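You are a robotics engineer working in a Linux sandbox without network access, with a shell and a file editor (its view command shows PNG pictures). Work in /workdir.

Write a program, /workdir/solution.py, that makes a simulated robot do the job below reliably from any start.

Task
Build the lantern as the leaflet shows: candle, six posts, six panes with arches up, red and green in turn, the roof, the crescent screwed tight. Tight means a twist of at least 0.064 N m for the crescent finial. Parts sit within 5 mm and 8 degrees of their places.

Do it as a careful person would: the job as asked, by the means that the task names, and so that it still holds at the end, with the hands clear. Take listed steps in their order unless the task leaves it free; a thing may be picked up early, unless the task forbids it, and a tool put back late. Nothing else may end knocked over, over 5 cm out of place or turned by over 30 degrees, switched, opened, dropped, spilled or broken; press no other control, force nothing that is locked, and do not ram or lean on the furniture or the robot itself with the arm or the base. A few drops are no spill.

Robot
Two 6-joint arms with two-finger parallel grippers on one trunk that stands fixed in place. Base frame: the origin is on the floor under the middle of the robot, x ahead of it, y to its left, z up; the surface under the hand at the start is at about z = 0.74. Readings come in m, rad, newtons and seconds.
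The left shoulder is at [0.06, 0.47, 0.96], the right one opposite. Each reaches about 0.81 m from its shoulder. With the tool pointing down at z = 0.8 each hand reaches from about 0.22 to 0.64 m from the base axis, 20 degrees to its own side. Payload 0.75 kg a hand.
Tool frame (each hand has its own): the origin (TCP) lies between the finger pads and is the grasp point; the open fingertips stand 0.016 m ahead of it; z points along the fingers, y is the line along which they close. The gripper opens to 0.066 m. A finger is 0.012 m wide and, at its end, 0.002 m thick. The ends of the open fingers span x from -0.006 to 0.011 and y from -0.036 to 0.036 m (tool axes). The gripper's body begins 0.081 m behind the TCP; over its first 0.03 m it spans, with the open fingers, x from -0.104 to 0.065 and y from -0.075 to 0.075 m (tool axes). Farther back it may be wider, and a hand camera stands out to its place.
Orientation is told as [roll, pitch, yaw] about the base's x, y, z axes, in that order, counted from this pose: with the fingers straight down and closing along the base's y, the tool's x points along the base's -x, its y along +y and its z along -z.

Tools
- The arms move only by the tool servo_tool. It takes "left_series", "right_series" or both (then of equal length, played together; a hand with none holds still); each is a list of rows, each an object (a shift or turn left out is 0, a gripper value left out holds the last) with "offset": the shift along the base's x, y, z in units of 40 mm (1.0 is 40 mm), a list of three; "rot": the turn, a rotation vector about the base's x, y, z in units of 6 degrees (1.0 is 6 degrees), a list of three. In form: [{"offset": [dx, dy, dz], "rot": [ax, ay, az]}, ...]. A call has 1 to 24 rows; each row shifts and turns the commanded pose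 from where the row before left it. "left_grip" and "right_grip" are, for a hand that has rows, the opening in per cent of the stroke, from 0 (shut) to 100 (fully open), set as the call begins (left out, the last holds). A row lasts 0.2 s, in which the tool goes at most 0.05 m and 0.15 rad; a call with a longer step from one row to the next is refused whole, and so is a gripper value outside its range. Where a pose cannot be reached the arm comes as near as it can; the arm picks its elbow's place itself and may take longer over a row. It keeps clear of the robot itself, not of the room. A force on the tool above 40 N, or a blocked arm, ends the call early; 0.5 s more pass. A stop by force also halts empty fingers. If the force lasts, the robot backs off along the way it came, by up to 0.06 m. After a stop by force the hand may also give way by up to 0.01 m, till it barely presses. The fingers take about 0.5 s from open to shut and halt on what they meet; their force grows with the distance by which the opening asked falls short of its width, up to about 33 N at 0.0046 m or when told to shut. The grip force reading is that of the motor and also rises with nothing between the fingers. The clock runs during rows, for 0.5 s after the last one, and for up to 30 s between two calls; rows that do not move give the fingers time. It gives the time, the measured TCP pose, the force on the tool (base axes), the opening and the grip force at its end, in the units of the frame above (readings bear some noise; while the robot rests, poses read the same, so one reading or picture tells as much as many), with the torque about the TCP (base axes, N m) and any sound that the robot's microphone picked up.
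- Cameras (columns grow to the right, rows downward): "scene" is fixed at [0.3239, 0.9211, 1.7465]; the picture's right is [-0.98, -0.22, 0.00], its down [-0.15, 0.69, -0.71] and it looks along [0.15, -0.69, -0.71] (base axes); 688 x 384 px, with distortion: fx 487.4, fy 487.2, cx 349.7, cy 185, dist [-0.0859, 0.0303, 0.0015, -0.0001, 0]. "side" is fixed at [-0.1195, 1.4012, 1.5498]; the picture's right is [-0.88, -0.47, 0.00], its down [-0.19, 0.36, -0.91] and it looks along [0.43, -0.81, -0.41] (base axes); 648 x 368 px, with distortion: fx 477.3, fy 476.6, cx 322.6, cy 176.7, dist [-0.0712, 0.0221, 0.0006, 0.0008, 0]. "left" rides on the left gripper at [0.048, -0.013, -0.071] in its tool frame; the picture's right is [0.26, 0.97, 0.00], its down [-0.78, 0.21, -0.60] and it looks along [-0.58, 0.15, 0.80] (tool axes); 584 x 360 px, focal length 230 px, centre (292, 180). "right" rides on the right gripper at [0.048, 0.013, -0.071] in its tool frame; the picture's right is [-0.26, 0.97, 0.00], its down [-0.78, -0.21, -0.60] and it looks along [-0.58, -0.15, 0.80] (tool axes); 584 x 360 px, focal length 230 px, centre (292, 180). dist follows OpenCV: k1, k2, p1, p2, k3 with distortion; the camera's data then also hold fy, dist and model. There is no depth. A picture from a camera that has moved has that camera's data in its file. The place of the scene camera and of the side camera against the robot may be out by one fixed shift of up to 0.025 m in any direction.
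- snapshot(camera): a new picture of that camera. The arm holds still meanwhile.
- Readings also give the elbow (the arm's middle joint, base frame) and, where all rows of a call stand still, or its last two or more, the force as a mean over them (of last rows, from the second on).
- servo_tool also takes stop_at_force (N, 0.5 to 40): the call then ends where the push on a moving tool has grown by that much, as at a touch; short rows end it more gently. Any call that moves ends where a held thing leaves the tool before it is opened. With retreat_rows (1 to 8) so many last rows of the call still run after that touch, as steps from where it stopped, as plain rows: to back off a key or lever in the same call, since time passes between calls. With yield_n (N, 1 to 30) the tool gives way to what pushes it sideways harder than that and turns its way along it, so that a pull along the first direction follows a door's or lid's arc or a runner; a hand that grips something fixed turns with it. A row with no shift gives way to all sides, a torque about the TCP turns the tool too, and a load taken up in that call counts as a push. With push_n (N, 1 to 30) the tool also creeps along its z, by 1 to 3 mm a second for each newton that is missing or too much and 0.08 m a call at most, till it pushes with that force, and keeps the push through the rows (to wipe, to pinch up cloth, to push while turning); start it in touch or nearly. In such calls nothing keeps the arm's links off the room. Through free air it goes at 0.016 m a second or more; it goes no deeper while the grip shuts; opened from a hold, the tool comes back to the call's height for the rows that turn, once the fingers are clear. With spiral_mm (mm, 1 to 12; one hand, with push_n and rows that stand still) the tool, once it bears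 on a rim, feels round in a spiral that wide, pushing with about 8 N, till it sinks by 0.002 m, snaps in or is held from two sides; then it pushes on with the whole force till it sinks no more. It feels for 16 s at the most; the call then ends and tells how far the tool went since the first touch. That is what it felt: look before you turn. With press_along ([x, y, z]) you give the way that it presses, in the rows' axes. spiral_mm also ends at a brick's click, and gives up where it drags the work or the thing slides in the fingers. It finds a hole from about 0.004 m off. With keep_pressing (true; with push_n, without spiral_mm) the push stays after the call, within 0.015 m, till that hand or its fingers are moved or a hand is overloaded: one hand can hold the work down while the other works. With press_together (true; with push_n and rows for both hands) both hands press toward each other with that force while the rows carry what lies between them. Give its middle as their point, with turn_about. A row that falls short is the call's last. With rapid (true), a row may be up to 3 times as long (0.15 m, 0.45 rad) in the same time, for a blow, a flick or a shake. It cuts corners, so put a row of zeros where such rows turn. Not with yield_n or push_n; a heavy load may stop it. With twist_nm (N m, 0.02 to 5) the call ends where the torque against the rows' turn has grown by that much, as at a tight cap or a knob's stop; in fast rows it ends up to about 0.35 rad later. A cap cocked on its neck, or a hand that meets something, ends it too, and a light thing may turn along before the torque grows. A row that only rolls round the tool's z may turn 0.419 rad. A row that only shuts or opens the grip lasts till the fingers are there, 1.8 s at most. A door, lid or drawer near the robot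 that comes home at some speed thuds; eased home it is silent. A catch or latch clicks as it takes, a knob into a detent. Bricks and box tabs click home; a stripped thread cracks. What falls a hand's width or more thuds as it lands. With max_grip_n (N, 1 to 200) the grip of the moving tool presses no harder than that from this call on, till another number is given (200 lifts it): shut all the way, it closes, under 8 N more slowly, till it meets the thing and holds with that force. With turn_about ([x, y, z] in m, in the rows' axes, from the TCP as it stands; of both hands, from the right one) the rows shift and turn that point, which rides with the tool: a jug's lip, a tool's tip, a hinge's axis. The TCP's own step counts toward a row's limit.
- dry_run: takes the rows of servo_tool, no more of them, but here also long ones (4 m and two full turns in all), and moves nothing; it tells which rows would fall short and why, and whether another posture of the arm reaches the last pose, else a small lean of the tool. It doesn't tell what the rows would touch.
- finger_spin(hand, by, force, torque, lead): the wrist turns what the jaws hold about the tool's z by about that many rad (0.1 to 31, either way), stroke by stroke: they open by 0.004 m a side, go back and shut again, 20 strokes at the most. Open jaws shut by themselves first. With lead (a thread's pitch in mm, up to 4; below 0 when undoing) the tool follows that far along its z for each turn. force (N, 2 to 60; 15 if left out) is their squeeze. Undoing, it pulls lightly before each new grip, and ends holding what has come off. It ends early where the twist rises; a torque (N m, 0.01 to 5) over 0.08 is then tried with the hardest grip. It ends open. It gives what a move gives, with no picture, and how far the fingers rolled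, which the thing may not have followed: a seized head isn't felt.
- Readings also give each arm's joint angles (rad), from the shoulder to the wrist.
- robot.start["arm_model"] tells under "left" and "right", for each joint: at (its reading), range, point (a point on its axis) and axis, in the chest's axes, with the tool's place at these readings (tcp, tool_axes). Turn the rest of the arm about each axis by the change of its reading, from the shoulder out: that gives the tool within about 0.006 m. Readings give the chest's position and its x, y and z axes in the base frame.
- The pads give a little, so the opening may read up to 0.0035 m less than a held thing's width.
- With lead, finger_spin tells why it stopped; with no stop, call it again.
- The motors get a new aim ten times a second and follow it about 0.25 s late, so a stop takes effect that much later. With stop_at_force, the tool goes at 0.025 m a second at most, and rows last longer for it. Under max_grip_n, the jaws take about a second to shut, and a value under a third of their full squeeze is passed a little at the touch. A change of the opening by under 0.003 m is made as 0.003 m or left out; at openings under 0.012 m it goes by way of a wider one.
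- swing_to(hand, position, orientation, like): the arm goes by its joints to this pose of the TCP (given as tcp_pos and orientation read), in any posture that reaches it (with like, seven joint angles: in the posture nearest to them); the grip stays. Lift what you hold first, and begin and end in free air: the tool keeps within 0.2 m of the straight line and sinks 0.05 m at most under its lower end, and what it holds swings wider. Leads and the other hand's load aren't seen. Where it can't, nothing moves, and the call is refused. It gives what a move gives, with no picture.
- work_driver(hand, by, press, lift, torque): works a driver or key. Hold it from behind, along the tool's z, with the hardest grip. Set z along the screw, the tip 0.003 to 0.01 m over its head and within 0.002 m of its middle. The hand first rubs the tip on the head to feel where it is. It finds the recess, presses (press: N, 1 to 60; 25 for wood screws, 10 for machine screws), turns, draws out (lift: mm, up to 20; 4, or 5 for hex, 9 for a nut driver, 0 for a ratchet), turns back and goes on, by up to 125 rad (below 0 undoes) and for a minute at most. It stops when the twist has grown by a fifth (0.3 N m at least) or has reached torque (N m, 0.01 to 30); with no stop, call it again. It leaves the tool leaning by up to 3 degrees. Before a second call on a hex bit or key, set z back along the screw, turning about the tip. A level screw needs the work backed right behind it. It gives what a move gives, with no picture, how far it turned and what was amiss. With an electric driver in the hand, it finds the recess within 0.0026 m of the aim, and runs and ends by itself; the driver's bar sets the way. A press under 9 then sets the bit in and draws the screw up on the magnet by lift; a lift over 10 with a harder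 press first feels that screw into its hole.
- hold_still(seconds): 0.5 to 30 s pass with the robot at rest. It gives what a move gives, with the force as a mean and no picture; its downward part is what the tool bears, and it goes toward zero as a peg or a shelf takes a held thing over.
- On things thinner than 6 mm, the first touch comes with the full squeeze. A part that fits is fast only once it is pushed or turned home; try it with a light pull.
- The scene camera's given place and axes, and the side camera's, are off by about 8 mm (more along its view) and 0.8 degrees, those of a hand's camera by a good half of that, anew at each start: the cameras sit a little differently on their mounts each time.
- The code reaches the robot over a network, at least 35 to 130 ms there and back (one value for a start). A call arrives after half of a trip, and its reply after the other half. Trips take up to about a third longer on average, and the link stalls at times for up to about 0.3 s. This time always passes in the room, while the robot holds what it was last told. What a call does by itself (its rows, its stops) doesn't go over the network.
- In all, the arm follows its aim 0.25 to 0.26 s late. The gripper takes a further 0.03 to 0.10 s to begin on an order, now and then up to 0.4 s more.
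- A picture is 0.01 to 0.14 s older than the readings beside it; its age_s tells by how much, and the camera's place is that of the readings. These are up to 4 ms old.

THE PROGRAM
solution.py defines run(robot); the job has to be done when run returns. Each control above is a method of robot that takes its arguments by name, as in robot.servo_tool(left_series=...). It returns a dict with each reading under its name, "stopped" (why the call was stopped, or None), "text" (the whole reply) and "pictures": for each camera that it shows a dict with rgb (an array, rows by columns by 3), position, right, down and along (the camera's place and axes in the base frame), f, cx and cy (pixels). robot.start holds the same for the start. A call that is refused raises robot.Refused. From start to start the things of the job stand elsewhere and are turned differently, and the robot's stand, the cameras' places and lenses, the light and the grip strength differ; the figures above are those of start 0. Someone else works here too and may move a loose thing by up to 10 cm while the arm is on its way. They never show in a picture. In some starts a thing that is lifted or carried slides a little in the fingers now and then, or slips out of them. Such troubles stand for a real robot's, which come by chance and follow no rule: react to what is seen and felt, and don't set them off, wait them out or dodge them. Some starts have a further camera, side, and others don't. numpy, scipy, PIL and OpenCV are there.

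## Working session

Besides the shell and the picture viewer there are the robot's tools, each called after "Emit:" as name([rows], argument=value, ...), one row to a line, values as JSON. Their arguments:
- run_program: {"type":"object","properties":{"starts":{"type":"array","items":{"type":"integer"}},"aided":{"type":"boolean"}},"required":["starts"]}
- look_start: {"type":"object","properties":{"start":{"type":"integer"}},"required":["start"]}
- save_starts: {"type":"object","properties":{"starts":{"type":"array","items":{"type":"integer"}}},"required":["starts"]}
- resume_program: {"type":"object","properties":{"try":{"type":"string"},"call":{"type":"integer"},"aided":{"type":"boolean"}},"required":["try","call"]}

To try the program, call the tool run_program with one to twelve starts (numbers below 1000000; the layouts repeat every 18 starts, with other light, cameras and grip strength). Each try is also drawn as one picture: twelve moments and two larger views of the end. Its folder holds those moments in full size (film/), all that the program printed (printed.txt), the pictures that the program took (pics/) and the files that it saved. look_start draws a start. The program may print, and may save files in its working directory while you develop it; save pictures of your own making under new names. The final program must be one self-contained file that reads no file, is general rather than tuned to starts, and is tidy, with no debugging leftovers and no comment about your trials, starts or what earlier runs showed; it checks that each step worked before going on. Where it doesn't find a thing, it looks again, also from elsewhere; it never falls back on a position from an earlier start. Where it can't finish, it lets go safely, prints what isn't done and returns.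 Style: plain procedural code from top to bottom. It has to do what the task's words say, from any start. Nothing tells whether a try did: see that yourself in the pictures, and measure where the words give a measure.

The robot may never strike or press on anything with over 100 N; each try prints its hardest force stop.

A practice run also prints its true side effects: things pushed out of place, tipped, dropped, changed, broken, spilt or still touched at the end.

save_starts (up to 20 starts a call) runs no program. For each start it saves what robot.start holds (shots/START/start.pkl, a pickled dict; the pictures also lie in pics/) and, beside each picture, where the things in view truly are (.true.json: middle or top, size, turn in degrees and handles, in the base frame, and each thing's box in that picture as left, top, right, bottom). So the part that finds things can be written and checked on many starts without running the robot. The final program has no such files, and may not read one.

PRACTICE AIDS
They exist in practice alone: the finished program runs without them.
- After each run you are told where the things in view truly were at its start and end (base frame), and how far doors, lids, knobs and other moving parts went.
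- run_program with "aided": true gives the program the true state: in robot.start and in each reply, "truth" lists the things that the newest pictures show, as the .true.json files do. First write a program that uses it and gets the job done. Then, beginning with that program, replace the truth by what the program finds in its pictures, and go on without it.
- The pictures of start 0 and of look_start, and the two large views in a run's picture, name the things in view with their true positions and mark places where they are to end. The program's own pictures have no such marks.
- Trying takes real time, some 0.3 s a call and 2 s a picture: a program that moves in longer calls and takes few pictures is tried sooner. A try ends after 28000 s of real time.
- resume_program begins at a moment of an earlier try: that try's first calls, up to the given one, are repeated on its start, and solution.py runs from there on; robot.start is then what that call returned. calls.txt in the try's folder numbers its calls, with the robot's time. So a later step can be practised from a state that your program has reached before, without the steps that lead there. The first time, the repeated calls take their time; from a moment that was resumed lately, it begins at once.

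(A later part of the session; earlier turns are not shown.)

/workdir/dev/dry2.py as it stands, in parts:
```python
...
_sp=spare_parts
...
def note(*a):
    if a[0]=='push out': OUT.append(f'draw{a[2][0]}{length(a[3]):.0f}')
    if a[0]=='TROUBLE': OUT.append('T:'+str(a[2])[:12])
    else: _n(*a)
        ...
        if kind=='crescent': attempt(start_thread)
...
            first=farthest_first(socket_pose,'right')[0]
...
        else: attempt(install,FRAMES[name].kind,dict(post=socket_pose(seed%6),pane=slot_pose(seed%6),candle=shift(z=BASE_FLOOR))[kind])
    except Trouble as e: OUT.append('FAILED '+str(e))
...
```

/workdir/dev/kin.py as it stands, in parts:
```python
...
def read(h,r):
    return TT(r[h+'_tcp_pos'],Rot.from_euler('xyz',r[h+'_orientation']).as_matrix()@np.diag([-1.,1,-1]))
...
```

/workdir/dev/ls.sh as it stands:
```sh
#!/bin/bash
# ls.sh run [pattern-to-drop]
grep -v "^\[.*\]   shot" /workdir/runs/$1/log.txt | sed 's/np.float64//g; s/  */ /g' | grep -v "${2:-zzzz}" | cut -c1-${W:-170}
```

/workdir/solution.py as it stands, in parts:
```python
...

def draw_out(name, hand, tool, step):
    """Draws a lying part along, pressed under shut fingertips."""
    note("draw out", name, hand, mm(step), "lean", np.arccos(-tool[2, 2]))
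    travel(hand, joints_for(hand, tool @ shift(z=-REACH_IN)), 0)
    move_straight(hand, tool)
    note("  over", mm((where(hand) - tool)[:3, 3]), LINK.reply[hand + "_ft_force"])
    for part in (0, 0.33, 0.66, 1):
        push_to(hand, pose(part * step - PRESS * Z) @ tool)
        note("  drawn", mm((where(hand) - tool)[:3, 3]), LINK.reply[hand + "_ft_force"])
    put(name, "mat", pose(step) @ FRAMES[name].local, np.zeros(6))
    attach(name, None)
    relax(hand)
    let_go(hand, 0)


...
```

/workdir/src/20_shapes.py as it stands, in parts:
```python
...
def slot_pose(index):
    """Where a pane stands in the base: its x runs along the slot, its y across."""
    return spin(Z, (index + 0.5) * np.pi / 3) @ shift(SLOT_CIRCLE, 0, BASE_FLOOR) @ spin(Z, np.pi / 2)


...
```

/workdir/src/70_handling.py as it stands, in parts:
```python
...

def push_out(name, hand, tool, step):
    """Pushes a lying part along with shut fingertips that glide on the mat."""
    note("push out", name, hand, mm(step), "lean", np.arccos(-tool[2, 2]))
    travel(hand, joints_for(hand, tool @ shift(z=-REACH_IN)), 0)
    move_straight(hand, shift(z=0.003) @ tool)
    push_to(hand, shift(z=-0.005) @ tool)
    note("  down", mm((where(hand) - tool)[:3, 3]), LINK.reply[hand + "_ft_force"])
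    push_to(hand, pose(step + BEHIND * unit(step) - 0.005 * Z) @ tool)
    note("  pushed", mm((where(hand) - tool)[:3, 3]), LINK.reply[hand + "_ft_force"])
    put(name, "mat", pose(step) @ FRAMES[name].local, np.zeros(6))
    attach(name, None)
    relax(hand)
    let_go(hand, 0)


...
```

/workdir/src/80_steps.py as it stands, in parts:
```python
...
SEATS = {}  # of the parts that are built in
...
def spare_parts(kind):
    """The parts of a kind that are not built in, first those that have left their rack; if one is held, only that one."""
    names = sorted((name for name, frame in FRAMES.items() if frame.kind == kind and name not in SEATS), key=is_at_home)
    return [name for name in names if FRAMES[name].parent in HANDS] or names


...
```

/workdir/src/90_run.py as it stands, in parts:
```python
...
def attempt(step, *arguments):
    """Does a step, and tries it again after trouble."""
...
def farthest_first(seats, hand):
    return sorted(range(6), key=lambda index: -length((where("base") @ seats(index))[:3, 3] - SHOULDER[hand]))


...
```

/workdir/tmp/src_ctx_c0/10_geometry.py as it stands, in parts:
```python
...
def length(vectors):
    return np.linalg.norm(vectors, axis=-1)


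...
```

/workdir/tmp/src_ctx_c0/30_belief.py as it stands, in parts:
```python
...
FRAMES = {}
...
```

```bash
cd /workdir; for r in $(ls runs | tail -1); do echo == $r; W=140 dev/ls.sh $r "fallen\|feel\|endings\|CHECKP" | head -48; done
```

```text
== 045_start236
[ 744.9 c490] draw out pane 2 left [-9.04 51.36 0. ] lean 0.72
[ 755.4 c492] over [-2.28 -0.9 -0.66] [-6.9, 5.0, 3.9]
[ 757.2 c493] drawn [ 3.69 -5.61 -3.03] [-15.3, 12.1, 19.5]
[ 758.6 c494] drawn [ 0.36 5.73 -2.68] [15.0, -11.8, 2.5]
[ 760.0 c495] drawn [-2.35 21.73 -3.09] [12.7, -11.6, 1.5]
[ 761.4 c496] drawn [-5.6 39.73 -6.55] [12.7, -11.0, 2.4]
[ 765.1 c499] TROUBLE no grip on the green pane is within reach
[ 811.5 c518] found pane 2 [439.13 4.07 762.25] [ 0.88 0.48 -0.04]
[ 811.5 c518] TRUE pane 2 [435. 3. 761.] 93 118.0
[ 835.1 c524] draw out pane 2 left [71.73 88.51 0. ] lean 0.49
[ 849.4 c527] over [-0.45 3.83 -1.83] [-15.4, 12.0, 3.5]
[ 851.2 c528] drawn [ 7. -3.81 -4.41] [-15.1, 16.2, 20.1]
[ 853.4 c529] drawn [18.35 11.57 -8.8 ] [-12.3, 1.1, 12.1]
[ 855.6 c530] drawn [40.08 37.37 -8.65] [-20.4, 3.8, 13.5]
[ 857.8 c531] drawn [65.81 67.96 -8.46] [-21.6, 3.8, 14.1]
[ 861.5 c534] TROUBLE no grip on the green pane is within reach
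[ 911.8 c554] found pane 2 [443.38 -2.66 761.49] [ 0.85 0.52 -0. ]
[ 911.8 c554] TRUE pane 2 [440. -3. 760.] 92 121.0
[ 929.5 c559] draw out pane 2 left [-7.17 41.41 0. ] lean 0.66
[ 938.7 c561] over [-0.99 1.96 -0.61] [-14.2, 11.4, 4.9]
[ 940.5 c562] drawn [ 3.77 -5.12 -4.94] [-12.4, 13.4, 17.4]
[ 941.9 c563] drawn [ 0.06 5.02 -4.85] [15.9, -12.3, 0.5]
[ 943.2 c564] drawn [-1.89 15.38 -4.94] [14.4, -12.8, 0.5]
[ 944.6 c565] drawn [-4.03 32.05 -8.03] [11.5, -9.3, 0.6]
[ 948.2 c568] TROUBLE no grip on the green pane is within reach
[1000.0 c589] found pane 2 [446.76 -3.73 755.62] [ 0.8 0.6 -0.01]
[1000.0 c589] TRUE pane 2 [443. -4. 753.] 90 128.0
[1020.1 c593] RIGHT False
```

```bash
cd /workdir; cp tmp/70_push.py src/70_handling.py; python3 - <<'EOF'
s=open('/workdir/dev/dry2.py').read().replace("draw_out","push_out").replace("'draw out'","'push out'").replace("def spare_parts(k): return _sp(k)[:1]\n","")
s=s.replace("        else: attempt(install,FRAMES[name].kind,","""        elif kind=='pane':
            first=farthest_first(socket_pose,'right')[0]
            for step,k in zip((-1,0,1,-2,-3,2),3*('red pane','green pane')):
                if name not in SEATS and all(length((slot_pose(first+step)-x)[:3,3])>.005 for x in SEATS.values()): attempt(install,k,slot_pose(first+step)); OUT[:]=[o for o in OUT if o[:2] in('dr','T:','S')]+['.']
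        else: attempt(install,FRAMES[name].kind,""")
open('/workdir/dev/dry2.py','w').write(s)
EOF
(timeout 570 python3 dev/dry2.py pane 234 236 0 3 7 > /tmp/a.txt 2>&1 &  timeout 570 python3 dev/dry2.py pane 15 18 19 20 > /tmp/b.txt 2>&1; wait); cat /tmp/a.txt /tmp/b.txt | sed 's/T:no grip on t/T/g' | cut -c1-200
```

```text
4 cpu 12 at [470.5 -22.5] yaw 173 gap 14.0 drawr105 T S .
4 cpu 26 at [443.1  -9.6] yaw 19 gap 9.5 drawr79 T S .
0 cpu 48 at [536.  -10.8] yaw 180 gap 1.7 . drawr69 T S drawr32 T S T T T T T FAILED no grip on the green pane is within reach
3 cpu 27 at [ 286.4 -186.7] yaw -109 gap 8.1 .
7 cpu 29 at [ 268.  -221.6] yaw -98 gap 8.0 drawr32 T S drawr35 T S .
15 cpu 24 at [416.5 -77.4] yaw 143 gap 3.1 .
18 cpu 53 at [558.7  -7. ] yaw 120 gap 7.0 . drawr33 T S T T T T T T FAILED no grip on the green pane is within reach
19 cpu 33 at [451.2   4.8] yaw -162 gap 0.1 .
20 cpu 27 at [ 267.5 -139. ] yaw 92 gap 11.7 drawr36 T S .
```

```bash
cd /workdir; ls; wc -l src/*; ls runs | tail -20
```

```text
dev
pics
runs
shots
solution.py
src
start0
tmp
   128 src/10_geometry.py
   304 src/20_shapes.py
   172 src/30_belief.py
   217 src/40_vision.py
   185 src/50_motion.py
   142 src/55_paths.py
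    85 src/60_views.py
   233 src/62_search.py
   173 src/63_fallen.py
   147 src/65_grips.py
   189 src/70_handling.py
   310 src/80_steps.py
   177 src/85_screw.py
   110 src/90_run.py
  2572 total
040_start214
040_start215
040_start216
040_start217
040_start218
040_start219
040_start220
040_start221
041_start228
042_start229
042_start230
042_start231
042_start232
042_start233
042_start234
042_start235
042_start236
043_start234
044_start236
045_start236
```

```bash
cd /workdir; cat src/10_geometry.py src/30_belief.py src/50_motion.py
```

```text
"""Builds the lantern: candle, six posts, six panes, the roof and the crescent.

The hand cameras fit edge models of the parts to their pictures. One Kalman filter takes these
fits and keeps the poses of all parts together with the errors of the arms' own readings.
Every step is planned from that belief, looked at before it is done and checked afterwards.
Lengths are in metres and angles in radians; a pose is a 4 x 4 matrix.
"""
from contextlib import suppress
from functools import lru_cache
from itertools import islice, product
from types import SimpleNamespace

import cv2
import numpy as np
from scipy.sparse.csgraph import dijkstra
from scipy.spatial.transform import Rotation

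# ---------------------------------------------------------------- poses

X, Y, Z = np.eye(3)


def turn(vector):
    return cv2.Rodrigues(np.asarray(vector, float))[0]


def turn_vector(matrix):
    return Rotation.from_matrix(matrix).as_rotvec()


def pose(place=(0, 0, 0), axes=np.eye(3)):
    result = np.eye(4)
    result[:3, 3] = place
    result[:3, :3] = axes
    return result


def shift(x=0.0, y=0.0, z=0.0):
    return pose((x, y, z))


def spin(axis, angle):
    return pose(axes=turn(axis * angle))


def inverse(frame):
    return pose(-frame[:3, :3].T @ frame[:3, 3], frame[:3, :3].T)


def apply(frame, points):
    return points @ frame[:3, :3].T + frame[:3, 3]


def from_step(step):
    """The pose of a step: three shifts and a rotation vector."""
    return pose(step[:3], turn(step[3:]))


def to_step(frame):
    return np.r_[frame[:3, 3], turn_vector(frame[:3, :3])]


def adjoint(frame):
    """Turns small steps in the frame's own axes into steps in its parent's axes."""
    result = np.zeros((6, 6))
    result[:3, :3] = result[3:, 3:] = frame[:3, :3]
    result[:3, 3:] = np.cross(frame[:3, 3], frame[:3, :3].T).T
    return result


def length(vectors):
    return np.linalg.norm(vectors, axis=-1)


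def unit(vectors):
    return vectors / np.maximum(length(vectors), 1e-12)[..., None]


def heading(vector):
    return np.arctan2(vector[1], vector[0])


def wrap(angle, period=2 * np.pi):
    return (angle + period / 2) % period - period / 2


# ---------------------------------------------------------------- arm kinematics

HANDS = ("left", "right")
SIDE = {"left": 1, "right": -1}
OTHER = {"left": "right", "right": "left"}
SHOULDER = {hand: np.array([0.06, 0.47 * SIDE[hand], 0.96]) for hand in HANDS}
LINKS = np.array([[0, 0, 0], [0, 0, 0], [0.06, 0, 0.3], [0, 0, 0.2], [0, 0, 0.1], [0, 0, 0]])
JOINT_AXES = np.array([Z, Y, Y, Z, Y, Z])
UPPER_ARM, FOREARM, WRIST_TO_TCP = np.hypot(0.06, 0.3), 0.3, 0.1997


def arm_chain(hand, joints):
    """The tool's pose, and a point on each joint's axis with that axis."""
    place, axes, points, directions = SHOULDER[hand], np.eye(3), [], []
    for link, axis, angle in zip(LINKS, JOINT_AXES, joints):
        place = place + axes @ link
        points.append(place)
        directions.append(axes @ axis)
        axes = axes @ turn(axis * angle)
    return pose(place + WRIST_TO_TCP * axes[:, 2], axes), np.array(points), np.array(directions)


def arm_joints(hand, tool):
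    """The joint angles for a tool pose, elbow up; out of reach, those of the stretched arm."""
    wrist = tool[:3, 3] - WRIST_TO_TCP * tool[:3, 2] - SHOULDER[hand]
    crank = np.arctan2(0.06, 0.3)
    bend = np.arccos(np.clip((wrist @ wrist - UPPER_ARM ** 2 - FOREARM ** 2) / (2 * UPPER_ARM * FOREARM), -1, 1))
    shoulder = (np.arctan2(length(wrist[:2]), wrist[2]) - crank
                - np.arctan2(FOREARM * np.sin(bend), UPPER_ARM + FOREARM * np.cos(bend)))
    rest = (turn(Z * heading(wrist)) @ turn(Y * (shoulder + bend + crank))).T @ tool[:3, :3]
    return np.array([heading(wrist), shoulder, bend + crank, heading(rest[:, 2]),
                     np.arccos(np.clip(rest[2, 2], -1, 1)), np.arctan2(rest[2, 1], -rest[2, 0])])


def camera_mount(hand):
    """The hand camera as drawn, in the tool's frame."""
    side = SIDE[hand]
    along = unit(np.array([-0.5769, 0.1528 * side, 0.8024]))
    down = unit(np.cross(along, [0.256 * side, 0.9666, 0]))
    return pose((0.048, -0.0127 * side, -0.071), np.c_[np.cross(down, along), down, along])


# ---------------------------------------------------------------- the belief
# Frames form a tree: mat and hands at the root, cameras on the hands, parts on the mat, in a
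# hand or on the base. Each has six uncertain numbers; each arm has six joint offsets more.

FRAMES = {}
ARMS = {}
BELIEF = SimpleNamespace()
WOBBLE = np.array([0.0004] * 3 + [0.0025] * 3)  # what joint offsets leave unexplained of a hand's pose


def spread(along, around):
    return np.r_[np.broadcast_to(along, 3), np.broadcast_to(around, 3)]


def new_slot(sigmas):
    size = len(BELIEF.cov)
    BELIEF.cov = np.pad(BELIEF.cov, (0, 6))
    BELIEF.cov[size:, size:] = np.diag(np.square(sigmas))
    return slice(size, size + 6)


def add_frame(name, parent, local, sigmas, kind=None):
    FRAMES[name] = SimpleNamespace(parent=parent, local=local, slot=new_slot(sigmas), kind=kind, home=(parent, local), sighting=(0, 0))


def reset_belief():
    FRAMES.clear()
    BELIEF.cov = np.zeros((0, 0))
    BELIEF.random = np.random.default_rng(0)
    BELIEF.mat_outline, BELIEF.moves, BELIEF.tints = None, 0, {}
    add_frame("mat", None, shift(0.45, 0, 0.752), spread((0, 0, 0.004), (0.002, 0.002, 0)))
    for hand in HANDS:
        ARMS[hand] = SimpleNamespace(offsets=np.zeros(6), slot=new_slot(np.full(6, 0.035)), joints=None, palm="palm")
        add_frame(hand + " stand", None, np.eye(4), spread(0.001, 0))
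        add_frame(hand, hand + " stand", np.eye(4), WOBBLE)
        add_frame(hand + " camera", hand, camera_mount(hand), spread((0.004, 0.004, 0.008), 0.008))


def locate(name):
    """A frame's pose in the base frame, and how that pose moves with the belief's numbers."""
    if name is None:
        return np.eye(4), np.zeros((6, len(BELIEF.cov)))
    frame = FRAMES[name]
    world, slopes = locate(frame.parent)
    if name in ARMS:
        tool, points, axes = arm_chain(name, ARMS[name].joints + ARMS[name].offsets)
        slopes[:, ARMS[name].slot] = np.c_[np.cross(points, axes), axes].T
        world = world @ tool
    world = world @ frame.local
    slopes[:, frame.slot] = adjoint(world)
    return world, slopes


def where(name):
    return locate(name)[0]


def relate(name, origin):
    """A frame's pose in another frame, and how it moves, in its own axes, with the belief's numbers."""
    (world, slopes), (origin_world, origin_slopes) = locate(name), locate(origin)
    return inverse(origin_world) @ world, adjoint(inverse(world)) @ (slopes - origin_slopes)


def doubt(name, origin):
    """The covariance of a frame's pose against another frame."""
    slopes = relate(name, origin)[1]
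    return slopes @ BELIEF.cov @ slopes.T


def learn(name, origin, weight, pull):
    """Kalman update with a measured step of a frame against another: its weight matrix and weight times step."""
    slopes = relate(name, origin)[1]
    shared = BELIEF.cov @ slopes.T
    gain = shared @ np.linalg.inv(np.eye(6) + weight @ slopes @ shared)
    change = gain @ pull
    cov = BELIEF.cov - gain @ weight @ shared.T
    BELIEF.cov = (cov + cov.T) / 2 + np.diag(np.square(0.04 * change))  # a large step is not quite linear
    for frame in FRAMES.values():
        frame.local = frame.local @ from_step(change[frame.slot])
    for arm in ARMS.values():
        arm.offsets = arm.offsets + change[arm.slot]


def assume(name, origin, local, sigmas):
    """Takes it as known, to within sigmas, that a frame has this pose in another."""
    weight = np.diag(1 / np.square(sigmas))
    learn(name, origin, weight, weight @ to_step(inverse(relate(name, origin)[0]) @ local))


def loosen(name, sigmas, pivot=np.eye(4)):
    """Allows for a thing having moved by about so much along and round the axes of a pose in its frame."""
    slot, root = FRAMES[name].slot, adjoint(pivot) * sigmas
    BELIEF.cov[slot, slot] += root @ root.T


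def slack(name, size):
    """The covariance of a thing having moved by about this size, in the ways that its support allows."""
    frame, shape = FRAMES[name], shape_of(name)
    if frame.parent in HANDS:
        pivot, sigmas = inverse(frame.local), (1, 0.03, 1, 0.3, 15, 0.3)
    elif frame.parent == "mat":
        pivot = inverse(frame.local) @ pose(apply(frame.local, shape.centre))
        sigmas = (1, 1, 0.05, 0.5, 0.5, 0.6 / shape.radius)
    else:
        pivot, sigmas = np.eye(4), (0.3, 0.3, 0.5, 8, 8, 4)
    root = adjoint(pivot) * sigmas * size
    return root @ root.T


def slacken(name, size):
    slot = FRAMES[name].slot
    BELIEF.cov[slot, slot] += slack(name, size)


def put(name, parent, local, sigmas):
    """Forgets what was known of a frame and gives it a new pose."""
    frame = FRAMES[name]
    frame.parent, frame.local = parent, local
    BELIEF.cov[frame.slot] = BELIEF.cov[:, frame.slot] = 0
    loosen(name, sigmas)


def attach(name, parent):
    """From now on the frame rides with another parent."""
    frame = FRAMES[name]
    frame.local, slopes = relate(name, parent)
    frame.parent = parent
    BELIEF.cov[frame.slot] = slopes @ BELIEF.cov
    BELIEF.cov[:, frame.slot] = BELIEF.cov @ slopes.T


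def note_joints(hand, joints):
    """Takes a new reading of an arm; the farther it has moved, the less holds of its last wobble."""
    arm, frame = ARMS[hand], FRAMES[hand]
    if arm.joints is not None:
        kept = np.exp(-np.abs(joints - arm.joints) @ (2.5, 2.5, 1.5, 1, 1, 0.5))
        frame.local = from_step(kept * to_step(frame.local))
        BELIEF.cov[frame.slot] *= kept
        BELIEF.cov[:, frame.slot] *= kept
        loosen(hand, WOBBLE * np.sqrt(1 - kept ** 2))
    arm.joints = joints


def things():
    """The names of the things whose place is known."""
    return [name for name, frame in FRAMES.items() if frame.kind and any(rides_on(name, root) for root in ("mat", *HANDS))]


def rides_on(name, ancestor):
    parent = FRAMES[name].parent
    return parent is not None and (parent == ancestor or rides_on(parent, ancestor))


def held_by(hand):
    return next((name for name in things() if FRAMES[name].parent == hand), None)


def shape_of(name):
    return fingers_shape(round(ARMS[name].opening, 4)) if name in ARMS else SHAPES[FRAMES[name].kind]


def arm_parts(hand, joints, opening):
    """An arm's shapes with their poses, fingers first, for these readings."""
    tool, points, axes = arm_chain(hand, joints + ARMS[hand].offsets)
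    tool = FRAMES[hand + " stand"].local @ tool @ FRAMES[hand].local
    parts = [(fingers_shape(round(opening, 4)), tool), (SHAPES[ARMS[hand].palm], tool)]
    for start, end in ((points[2], points[4]), (points[1], points[2])):
        along = unit(end - start)
        parts.append((SHAPES["limb"], pose(start, np.c_[np.cross(axes[1], along), axes[1], along])))
    return parts


# ---------------------------------------------------------------- moving the arms

LINK = SimpleNamespace()
FULL_OPENING = 0.066
ROW_SHIFT, ROW_TURN = 0.04, np.radians(6)  # the units of a row
FINGERS_DOWN = np.diag([-1.0, 1, -1])  # the tool's axes at orientation zero
PLAY = np.array([0.002, 0.003, 0.006, 0.0025, 0.003, 0.003])  # how far a joint's command leads it, for friction
SHOULDER_PLAY, SHOULDER_SAG = 0.035, -0.056  # more of that, and the lead for the arm's weight, for each metre of reach
LEAST_STEP = np.array([0.0005, 0.001, 0.001, 0.002, 0.001, 0.002])  # a joint is not asked for less
MOST_SAG = np.array([0.008, 0.025, 0.03, 0.015, 0.018, 0.015])  # a joint that lags by more is held back by something


class Trouble(Exception):
    """A step did not go as planned."""


class NoPath(Trouble):
    """An arm cannot get to a pose without touching something."""


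def take_readings(reply):
    LINK.reply = reply
    BELIEF.moves += 1
    for hand, arm in ARMS.items():
        axes = Rotation.from_euler("xyz", reply[hand + "_orientation"]).as_matrix() @ FINGERS_DOWN
        note_joints(hand, arm_joints(hand, pose(reply[hand + "_tcp_pos"], axes)))
        arm.opening = reply[hand + "_gripper_width"]


def connect(robot):
    LINK.robot, LINK.lenses = robot, {}
    reset_belief()
    take_readings(robot.start)
    for hand, arm in ARMS.items():
        arm.sag, arm.aim = np.zeros(6), arm.joints
        LINK.lenses[hand] = new_shot(hand, robot.start["pictures"][hand])


def joints_for(hand, tool):
    """The readings at which the tool truly has this pose."""
    frame = FRAMES[hand]
    return arm_joints(hand, inverse(FRAMES[frame.parent].local) @ tool @ inverse(frame.local)) - ARMS[hand].offsets


def tool_at(hand, joints):
    frame = FRAMES[hand]
    return FRAMES[frame.parent].local @ arm_chain(hand, joints + ARMS[hand].offsets)[0] @ frame.local


def balance(hand, joints):
    """The command that bears an arm's weight in a posture, and the play that friction leaves round it."""
    reach = np.eye(6)[1] * length((arm_chain(hand, joints)[1][4] - SHOULDER[hand])[:2])
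    return joints + ARMS[hand].sag + SHOULDER_SAG * reach, PLAY + SHOULDER_PLAY * reach


def rows_to(hand, aim):
    """The rows that take an arm's command to new joint angles."""
    arm = ARMS[hand]
    before, after, arm.aim = arm_chain(hand, arm.aim)[0], arm_chain(hand, aim)[0], aim
    offset, rotation = after[:3, 3] - before[:3, 3], turn_vector(after[:3, :3] @ before[:3, :3].T)
    count = 1 + int(max(length(offset) / 0.049, length(rotation) / 0.148))
    return count * [{"offset": (offset / count / ROW_SHIFT).tolist(), "rot": (rotation / count / ROW_TURN).tolist()}]


def swing(hand, joints):
    """Goes to a posture by the joints, which also makes the arm's command exactly known."""
    arm, tool = ARMS[hand], arm_chain(hand, joints)[0]
    like = np.insert(joints * (-SIDE[hand], 1, 1, -SIDE[hand], 1, -SIDE[hand]), 2, 0)
    orientation = Rotation.from_matrix(tool[:3, :3] @ FINGERS_DOWN).as_euler("xyz")
    take_readings(LINK.robot.swing_to(hand=hand, position=tool[:3, 3].tolist(), orientation=orientation.tolist(), like=like.tolist()))
    arm.aim = joints


def servo(hand, rows, opening=None, **options):
    """Plays rows; a stop on the way is trouble, and leaves the arm's command to be set anew."""
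    arm = ARMS[hand]
    if opening is not None:
        options[hand + "_grip"] = 100 * min(opening / FULL_OPENING, 1)
    for first in range(0, len(rows), 24):
        take_readings(LINK.robot.servo_tool(**{hand + "_series": rows[first:first + 24]}, **options))
        if reason := LINK.reply["stopped"]:
            arm.aim = arm.sent = arm.joints
            with suppress(LINK.robot.Refused):
                swing(hand, balance(hand, arm.joints)[0])
            raise Trouble(reason)


def follow(hand, path, learning=0.4, **options):
    """Goes through joint readings, one to a row, with each joint's command leading it by its friction.

    A share of how far the joints end behind the path is added to the commands of later moves.
    """
    arm = ARMS[hand]
    reached, way, rows = arm.joints, np.zeros(6), []
    for joints in path:
        moves = np.abs(joints - reached) > LEAST_STEP
        way, reached = np.where(moves, np.sign(joints - reached), way), np.where(moves, joints, reached)
        middle, play = balance(hand, reached)
        rows += rows_to(hand, middle + np.where(way == 0, np.clip(arm.aim - middle, -play, play), way * play))
    arm.sent = reached
    servo(hand, rows + [{}], **options)
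    if np.abs(reached - arm.joints).max() > 0.12:
        raise Trouble(f"the {hand} arm did not get where it was sent")
    if learning:
        arm.sag = np.clip(arm.sag + learning * np.abs(way) * (reached - arm.joints), -MOST_SAG, MOST_SAG)


def straight_path(hand, start, goal, speed):
    """Joint readings, a row apart, on the straight line between two tool poses."""
    step = to_step(inverse(start) @ goal)
    count = 1 + int(max(length(step[:3]) / (0.2 * speed), length(step[3:]) / min(0.13, 1.5 * speed)))
    return [joints_for(hand, start @ from_step(step * part)) for part in np.arange(1, count + 1) / count]


def joint_path(hand, start, goal, speed, row_turn=0.135):
    """Joint readings, a row apart, with all joints turning evenly."""
    parts = np.linspace(0, 1, 9)
    tools = [arm_chain(hand, start + part * (goal - start))[0] for part in parts]
    steps = np.array([to_step(inverse(before) @ after) for before, after in zip(tools, tools[1:])])
    rows = np.r_[0, np.cumsum(np.maximum(length(steps[:, :3]) / (0.2 * speed), length(steps[:, 3:]) / row_turn))]
    count = 1 + int(rows[-1])
    return [start + part * (goal - start) for part in np.interp(np.arange(1, count + 1) / count * rows[-1], rows, parts)]


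def move_straight(hand, goal, speed=0.06, **options):
    path = straight_path(hand, where(hand), goal, speed)
    if path[-1][2] < 0.4 or np.abs(np.diff([ARMS[hand].joints] + path, axis=0)).max() > 0.6:
        raise Trouble(f"the {hand} arm cannot go straight there")
    follow(hand, path, **options)


def settle(hand, goal, tip, tolerance, speed=0.04):
    """Goes straight to a pose in free air, and again while a point that rides with the tool misses it; returns the miss."""
    for _ in range(3):
        move_straight(hand, goal, speed, learning=0.8)
        if (miss := length(apply(goal, tip) - apply(where(hand), tip))) < tolerance:
            break
    return miss


def push_to(hand, goal, speed=0.03):
    """Takes the command straight on to a pose, from where it was last sent, whatever the tool may touch."""
    follow(hand, straight_path(hand, tool_at(hand, ARMS[hand].sent), goal, speed), learning=0)


def relax(hand):
    """Takes the command to where it holds the arm as it stands, pressing on nothing."""
    arm = ARMS[hand]
    arm.sent = arm.joints
    servo(hand, rows_to(hand, balance(hand, arm.joints)[0]) + [{}])


def sideways(hand, tip, step):
    """The turns of waist and wrist that move a point which rides with the tool by a level step."""
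    arm = ARMS[hand]
    _, points, axes = arm_chain(hand, arm.joints + arm.offsets)
    effects = np.cross(axes, apply(where(hand), tip) - points)[[0, 4], :2]
    waist, wrist = np.linalg.lstsq(effects.T, step[:2], rcond=0.1)[0]
    return np.array([waist, 0, 0, 0, wrist, 0])


def line_up(hand, goal, tip, tolerance, tries=4):
    """Nudges waist and wrist till a point that rides with the tool is plumb with its place at the goal."""
    for _ in range(tries):
        miss = (apply(goal, tip) - apply(where(hand), tip))[:2]
        if length(miss) < tolerance:
            break
        follow(hand, [ARMS[hand].joints + sideways(hand, tip, miss)])


def set_grip(hand, opening, **options):
    servo(hand, [{}], opening, **options)


def take_shot(hand):
    loosen(hand, PICTURE_NOISE)
    return new_shot(hand, LINK.robot.snapshot(camera=hand)["pictures"][hand])


def look(hand, *names):
    """Takes a picture and corrects the belief of these things; returns those that it showed."""
    shot = take_shot(hand)
    return [name for name in names if see(shot, name)]
```

```bash
cd /workdir; cat src/70_handling.py src/90_run.py; cat dev/build.py dev/strip.py
```

```text
# ---------------------------------------------------------------- handling a thing

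BEHIND = 0.011  # how far behind a part the fingertips come down to push it


def with_support(name):
    """A thing, after the rack or base that it stands in."""
    parent = FRAMES[name].parent
    return [parent, name] if FRAMES[parent].kind else [name]


def pinch(hand, name, grip):
    """From now on the thing rides with the hand, whose pads have drawn it into the plane between them."""
    slip = to_step(relate(name, hand)[0] @ grip) * (1, 0, 1, 0, 1, 0)
    put(name, hand, from_step(slip) @ inverse(grip), spread(0, (0, 0, 0.02)))
    loosen(name, (0.001, 0.0003, 0.001, 0.006, 0.015, 0.006), grip)


def take(hand, name, grip, width):
    """Closes a hand on a thing that lies somewhere or is in the other hand."""
    kind, giver = FRAMES[name].kind, FRAMES[name].parent
    travel(hand, joints_for(hand, where(name) @ grip @ shift(z=-REACH_IN)), opening_for(width))
    if not look(hand, *with_support(name)):
        note("not seen before the grip:", name)
        if giver in HANDS:
            look(giver, name)
        elif not inspect(OTHER[hand], name, *with_support(name)[:-1]):
            raise Trouble(f"the {kind} is not where it was")
    move_straight(hand, where(name) @ grip @ shift(z=-REACH_IN * 0.7))
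    line_up(hand, where(name) @ grip @ shift(z=-REACH_IN * 0.7), np.zeros(3), 0.0015, 1)
    move_straight(hand, where(name) @ grip)
    line_up(hand, where(name) @ grip, np.zeros(3), 0.0008, 2)
    lower = shift(z=-0.003) @ where(name) @ grip
    if giver == "mat" and gap(hand_parts(lower, width)[:1], surroundings(hand, [name])) < 0:  # down to what it lies on
        push_to(hand, lower)
    note("at grip", name, mm(to_step(inverse(grip) @ relate(hand, name)[0])))
    set_grip(hand, 0, max_grip_n=20 if width > 0.03 else 200)
    note("gripped", mm(ARMS[hand].opening), mm(width))
    if not max(0.0007, width - 0.0045) < ARMS[hand].opening < width + 0.0015:
        let_go(hand, width)
        raise Trouble(f"the {hand} hand missed the {kind}")
    pinch(hand, name, grip)


def let_go(hand, width, parent=None):
    """Opens a hand and draws it back along its fingers; what it held is left on the parent."""
    name = held_by(hand)
    set_grip(hand, opening_for(width))
    if name:
        attach(name, parent)
    move_straight(hand, where(hand) @ shift(z=-REACH_IN), 0.05)


def find_held(name):
    """Looks how a thing sits in the fingers, in which it may have slid or swung."""
    hand = FRAMES[name].parent
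    for size in (0.0007, 0.003, 0.008):
        slacken(name, size)
        if look(hand, name) or inspect(OTHER[hand], name):
            return


def on_mat(*ignore):
    """The things on the mat, in its frame, but for these and what rides on them."""
    return pack([(shape_of(name), relate(name, "mat")[0]) for name in things()
                 if rides_on(name, "mat") and not any(name == other or rides_on(name, other) for other in ignore)])


def openness(name, step, others):
    """How far a level step takes a lying part from other things, above all tall ones, without meeting them or leaving the mat."""
    shape, here = shape_of(name), FRAMES[name].local
    points = apply(pose(step) @ here, shape.vertices)
    free = (length(points[:, None, :2] - others.cloud[:, :2]) - 0.5 * others.cloud[:, 2]).min()
    passing = min(gap([(shape, pose(part * step + 0.002 * Z) @ here)], others) for part in np.linspace(0.1, 1, 8))
    return min(free, 0.03) + 8 * min(passing, 0) + min(within_mat(points).min() - 0.01, 0) - 0.05 * length(step)


def ways_to_push(name):
    """Hands, tool poses just behind a lying part, and level steps by which they can push it into the open; the best first."""
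    shape, random, others = shape_of(name), BELIEF.random, on_mat(name)
    points, middle = apply(where(name), shape.cloud), apply(where(name), shape.centre)
    steps = [turn(Z * (heading(where(name)[:3, 2]) + index * np.pi / 2 + random.uniform(-0.4, 0.4))) @ X * far
             for index, far in enumerate(np.linspace(0.03, 0.11, 80))]
    for step, hand in product(sorted(steps, key=lambda step: -openness(name, step, others))[:40], HANDS):
        on_line = points[np.abs(np.cross(points - middle, unit(step))[:, 2]) < 0.008]
        rim = on_line[np.argmin(on_line @ unit(step) + on_line[:, 2])]
        start = middle + unit(step) * ((rim - middle) @ unit(step) - BEHIND)
        start[2] = max(rim[2], where("mat")[2, 3]) + 0.001
        before, after = surroundings(hand, [OTHER[hand]]), surroundings(hand, [name, OTHER[hand]])
        for lean in np.linspace(0, 0.9, 150):
            tool = pose(start, tool_axes(random.uniform(0, 7), lean, random.uniform(0, 7))) @ TIP
            tool = shift(z=0.0052 * abs(tool[2, 0])) @ tool
            stroke = [pose(part * (step + BEHIND * unit(step))) @ tool for part in (1, 0.7, 0.35)]
            if (max(tool_cost(hand, end, LIFT) for end in (tool, stroke[0])) < 4 and has_room(hand, tool, 0, before, 0)
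                    and all(has_room(hand, on_way, 0, after, 0) for on_way in stroke)):
                yield hand, tool, step


def push_out(name, hand, tool, step):
    """Pushes a lying part along with shut fingertips that glide on the mat."""
    note("push out", name, hand, mm(step), "lean", np.arccos(-tool[2, 2]))
    travel(hand, joints_for(hand, tool @ shift(z=-REACH_IN)), 0)
    move_straight(hand, shift(z=0.003) @ tool)
    push_to(hand, shift(z=-0.005) @ tool)
    note("  down", mm((where(hand) - tool)[:3, 3]), LINK.reply[hand + "_ft_force"])
    push_to(hand, pose(step + BEHIND * unit(step) - 0.005 * Z) @ tool)
    note("  pushed", mm((where(hand) - tool)[:3, 3]), LINK.reply[hand + "_ft_force"])
    put(name, "mat", pose(step) @ FRAMES[name].local, np.zeros(6))
    attach(name, None)
    relax(hand)
    let_go(hand, 0)


def pick_up(name, endings):
    for margin in (MARGIN, 0, -MARGIN):
        cost, *choice = choose_grip(name, endings, margin)
        if cost < np.inf:
            break
    else:
        if FRAMES[name].parent == "mat" and (way := next(ways_to_push(name), None)):
            push_out(name, *way)
        raise Trouble(f"no grip on the {FRAMES[name].kind} is within reach")
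    hand, grip, width = choice
    note("pick", name, hand, "lean", np.arccos(-(where(name) @ grip)[2, 2]), mm(grip[:3, 3]), joints_for(hand, where(name) @ grip))
    take(hand, name, grip, width)
    move_straight(hand, shift(z=LIFT) @ where(hand), 0.05)
    find_held(name)


def hand_over(name, options):
    """Passes a held thing to the other hand, in one of the grips that this hand can finish with."""
    giver = FRAMES[name].parent
    taker, giver_width = OTHER[giver], ARMS[giver].opening + 0.0013
    for _, second, width in islice(second_grips(name, inverse(FRAMES[name].local), giver_width, options), 6):
        place = meeting_place(giver, name, second, width)
        if place is not None:
            break
    else:
        raise Trouble(f"the hands cannot meet on the {FRAMES[name].kind}")
    note("handover", name, mm(second[:3, 3]), joints_for(giver, place @ inverse(FRAMES[name].local)), joints_for(taker, place @ second))
    travel(giver, joints_for(giver, place @ inverse(FRAMES[name].local)))
    slacken(name, 0.0007)
    inspect(taker, name)
    take(taker, name, second, width)
    let_go(giver, giver_width)
    slacken(name, 0.001)
    look(taker, name)
    look(giver, name)
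    park(giver)


def best_ending(name, places):
    """Of some places and their likenesses, the one that the holding hand brings a thing to most easily, with its cost."""
    hand, grip = FRAMES[name].parent, inverse(FRAMES[name].local)
    room = surroundings(hand, [OTHER[hand]])
    goals = likenesses(name, places)
    costs = [tool_cost(hand, goal @ grip, LIFT) for goal in goals]
    return next(((costs[k] + extra, goals[k]) for margin, extra in ((-0.0005, 0), (-0.003, 2)) for k in np.argsort(costs)
                 if costs[k] < 4.5 and has_room(hand, goals[k] @ grip, ARMS[hand].opening, room, margin)), (np.inf, None))


def is_at_home(name):
    return FRAMES[name].parent == FRAMES[name].home[0]


def get_hold(names, places):
    """Gets one of some like things into a hand that can bring it to one of some places; returns the thing and the place."""
    name, kind = names[0], FRAMES[names[0]].kind
    endings = {hand: usable_grips(hand, name, places, GRIPS[kind], surroundings(hand, [name, OTHER[hand]])) for hand in HANDS}
    note("endings", name, {hand: [round(float(c), 2) for c, i, _ in options[:3]] for hand, options in endings.items()})
    if len(names) > 1:
        name = min(names, key=lambda name: (choose_grip(name, endings)[0] if FRAMES[name].parent else np.inf)
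                   + length(relate(name, "base")[0][:3, 3]) + 10 * is_at_home(name))
    if FRAMES[name].parent not in HANDS:
        find(name)
        pick_up(name, endings)
    for passes in range(4):
        hand = FRAMES[name].parent
        cost, goal = best_ending(name, places)
        onward = next(second_grips(name, inverse(FRAMES[name].local), ARMS[hand].opening + 0.0013, endings[OTHER[hand]]), (np.inf,))
        if cost < min(onward[0] + HANDOVER_COST + passes, RELAY_COST + 1):
            if kind == "post" and goal[2, 2] < 0:  # its other end is now its foot
                put(name, hand, FRAMES[name].local @ END_OVER_END, spread(0.0005, 0.005))
                goal = goal @ END_OVER_END
            return name, goal
        hand_over(name, endings[OTHER[hand]] if onward[0] < np.inf else RELAYS.get(kind, []))
    raise Trouble(f"the {kind} is held in a way that does not reach its place")


# ---------------------------------------------------------------- the job


def lose(hand, name):
    """Draws a hand away from what has slipped out of it, which may still stand right below."""
    below = relate(name, "mat")[0]
    below[2, 3] = min(below[2, 3], SOCKET_TOP)
    put(name, "mat", below, np.zeros(6))
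    attach(name, None)
    move_straight(hand, where(hand) @ shift(z=-REACH_IN), 0.05)


def recover():
    """After trouble: finds out what the hands still hold, lets go of what they should not, and finds what has moved."""
    for hand, arm in ARMS.items():
        name = held_by(hand)
        arm.palm = "palm"
        with suppress(Trouble):
            relax(hand)
            if name == "base":
                leave_base(hand)
            elif name:
                set_grip(hand, 0)
                if arm.opening < 0.0007:
                    note("LOST", name)
                    lose(hand, name)
                else:
                    slacken(name, 0.002)
                    find_held(name)
            elif arm.opening < 0.04:
                let_go(hand, arm.opening)
    if BELIEF.tints:
        for name in [name for name, frame in FRAMES.items() if frame.kind and frame.parent is None] + ["base"]:
            with suppress(Trouble):
                find(name)


def attempt(step, *arguments):
    """Does a step, and tries it again after trouble."""
    for remaining in range(6, -1, -1):
        try:
            return step(*arguments)
        except (Trouble, LINK.robot.Refused) as trouble:
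            note("TROUBLE", step.__name__, trouble)
            recover()
            if not remaining:
                raise


def farthest_first(seats, hand):
    return sorted(range(6), key=lambda index: -length((where("base") @ seats(index))[:3, 3] - SHOULDER[hand]))


def build():
    attempt(survey)
    checkpoint("survey")
    attempt(install, "candle", shift(z=BASE_FLOOR))
    checkpoint("candle")
    attempt(move_base)
    checkpoint("base")
    for index in farthest_first(socket_pose, "left"):
        attempt(install, "post", socket_pose(index))
    checkpoint("posts")
    first = farthest_first(socket_pose, "right")[0]
    for step, kind in zip((-1, 0, 1, -2, -3, 2), 3 * ("red pane", "green pane")):
        attempt(install, kind, slot_pose(first + step))
    checkpoint("panes")
    for kind, seat in attempt(loose_parts):
        attempt(install, kind, seat)
    attempt(install, "roof", ROOF_SEAT)
    checkpoint("roof")
    attempt(start_thread)
    checkpoint("started")
    attempt(tighten)
    checkpoint("tight")
    attempt(straighten_roof)
    for arm in ARMS.values():
        arm.palm = "palm"
    if attempt(loose_parts):
        raise Trouble("not all parts have stayed in their seats")
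    SEATS["crescent"] = relate("crescent", "base")[0]


def put_away(name):
    """Puts a held part back into its rack, or else down on a free spot of the mat."""
    support, seat = FRAMES[name].home
    if support in ("post rack", "pane rack"):
        find(support)
        insert(name, support, inverse(where(support)) @ get_hold([name], [where(support) @ seat])[1])
    else:
        set_down(name, free_places(name))


def run(robot):
    connect(robot)
    add_things()
    SEATS.clear()
    try:
        build()
        print("The lantern is built.")
    except (Trouble, robot.Refused) as trouble:
        missing = [name for name, frame in FRAMES.items() if frame.kind in GRIPS and name not in ("base", *SEATS)]
        print(f"The lantern is not finished: {trouble}. Not built in: {', '.join(missing)}.")
    for hand in HANDS:
        with suppress(Trouble, robot.Refused):
            if held_by(hand):
                attempt(put_away, held_by(hand))
    for hand in HANDS:
        with suppress(Trouble, robot.Refused):
            park(hand)
import sys,glob
s=''.join(open(f).read() for f in sorted(glob.glob('/workdir/src/[0-9]*.py'))).rstrip()+'\n'
for f in sys.argv[1:]: s+='\n\n'+open('/workdir/dev/'+f+'.py').read()
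compile(s,'solution.py','exec'); open('/workdir/solution.py','w').write(s)
"""Builds the final solution.py from src without the development calls, and lists unused names."""
import ast,glob,re,sys
s=''.join(open(f).read() for f in sorted(glob.glob('/workdir/src/[0-9]*.py'))).rstrip()+'\n'
drop=set(); lines=s.split('\n')
for n in ast.walk(ast.parse(s)):
    if isinstance(n,ast.Expr) and isinstance(n.value,ast.Call) and getattr(n.value.func,'id','') in('note','checkpoint','log_fit'): drop|=set(range(n.lineno,n.end_lineno+1))
    if isinstance(n,ast.Assign) and isinstance(n.value,ast.Call) and getattr(n.value.func,'id','')=='mm': drop|=set(range(n.lineno,n.end_lineno+1))
s='\n'.join(l for i,l in enumerate(lines,1) if i not in drop)
t=ast.parse(s); compile(s,'solution.py','exec')
import builtins
loads={n.id for n in ast.walk(t) if isinstance(n,ast.Name) and isinstance(n.ctx,ast.Load)}
top=set()
for n in t.body:
    if isinstance(n,(ast.FunctionDef,ast.ClassDef)): top.add(n.name)
    elif isinstance(n,(ast.Import,ast.ImportFrom)): top|={(a.asname or a.name).split('.')[0] for a in n.names}
    else: top|={m.id for x in getattr(n,'targets',[]) for m in ast.walk(x) if isinstance(m,ast.Name)}
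print('unused at top:',top-loads-{'run'})
for f in t.body:
    if isinstance(f,ast.FunctionDef):
        st={n.id for n in ast.walk(f) if isinstance(n,ast.Name) and isinstance(n.ctx,ast.Store)}|{n.arg for n in ast.walk(f) if isinstance(n,ast.arg)}|{n.name for n in ast.walk(f) if isinstance(n,(ast.FunctionDef,ast.ExceptHandler)) and n.name and n is not f}
        ld={n.id for n in ast.walk(f) if isinstance(n,ast.Name) and isinstance(n.ctx,ast.Load)}
        if st-ld-{'_'}: print(f.name,'unused',st-ld-{'_'})
        if ld-st-top-set(dir(builtins)): print(f.name,'UNDEFINED',ld-st-top-set(dir(builtins)))
        sh=(st&top)
        if sh and '-v' in sys.argv: print(f.name,'shadows',sh)
print(len(s.split('\n')),'lines; longest',max(map(len,s.split('\n'))))
open('/workdir/solution.py','w').write(s)
```

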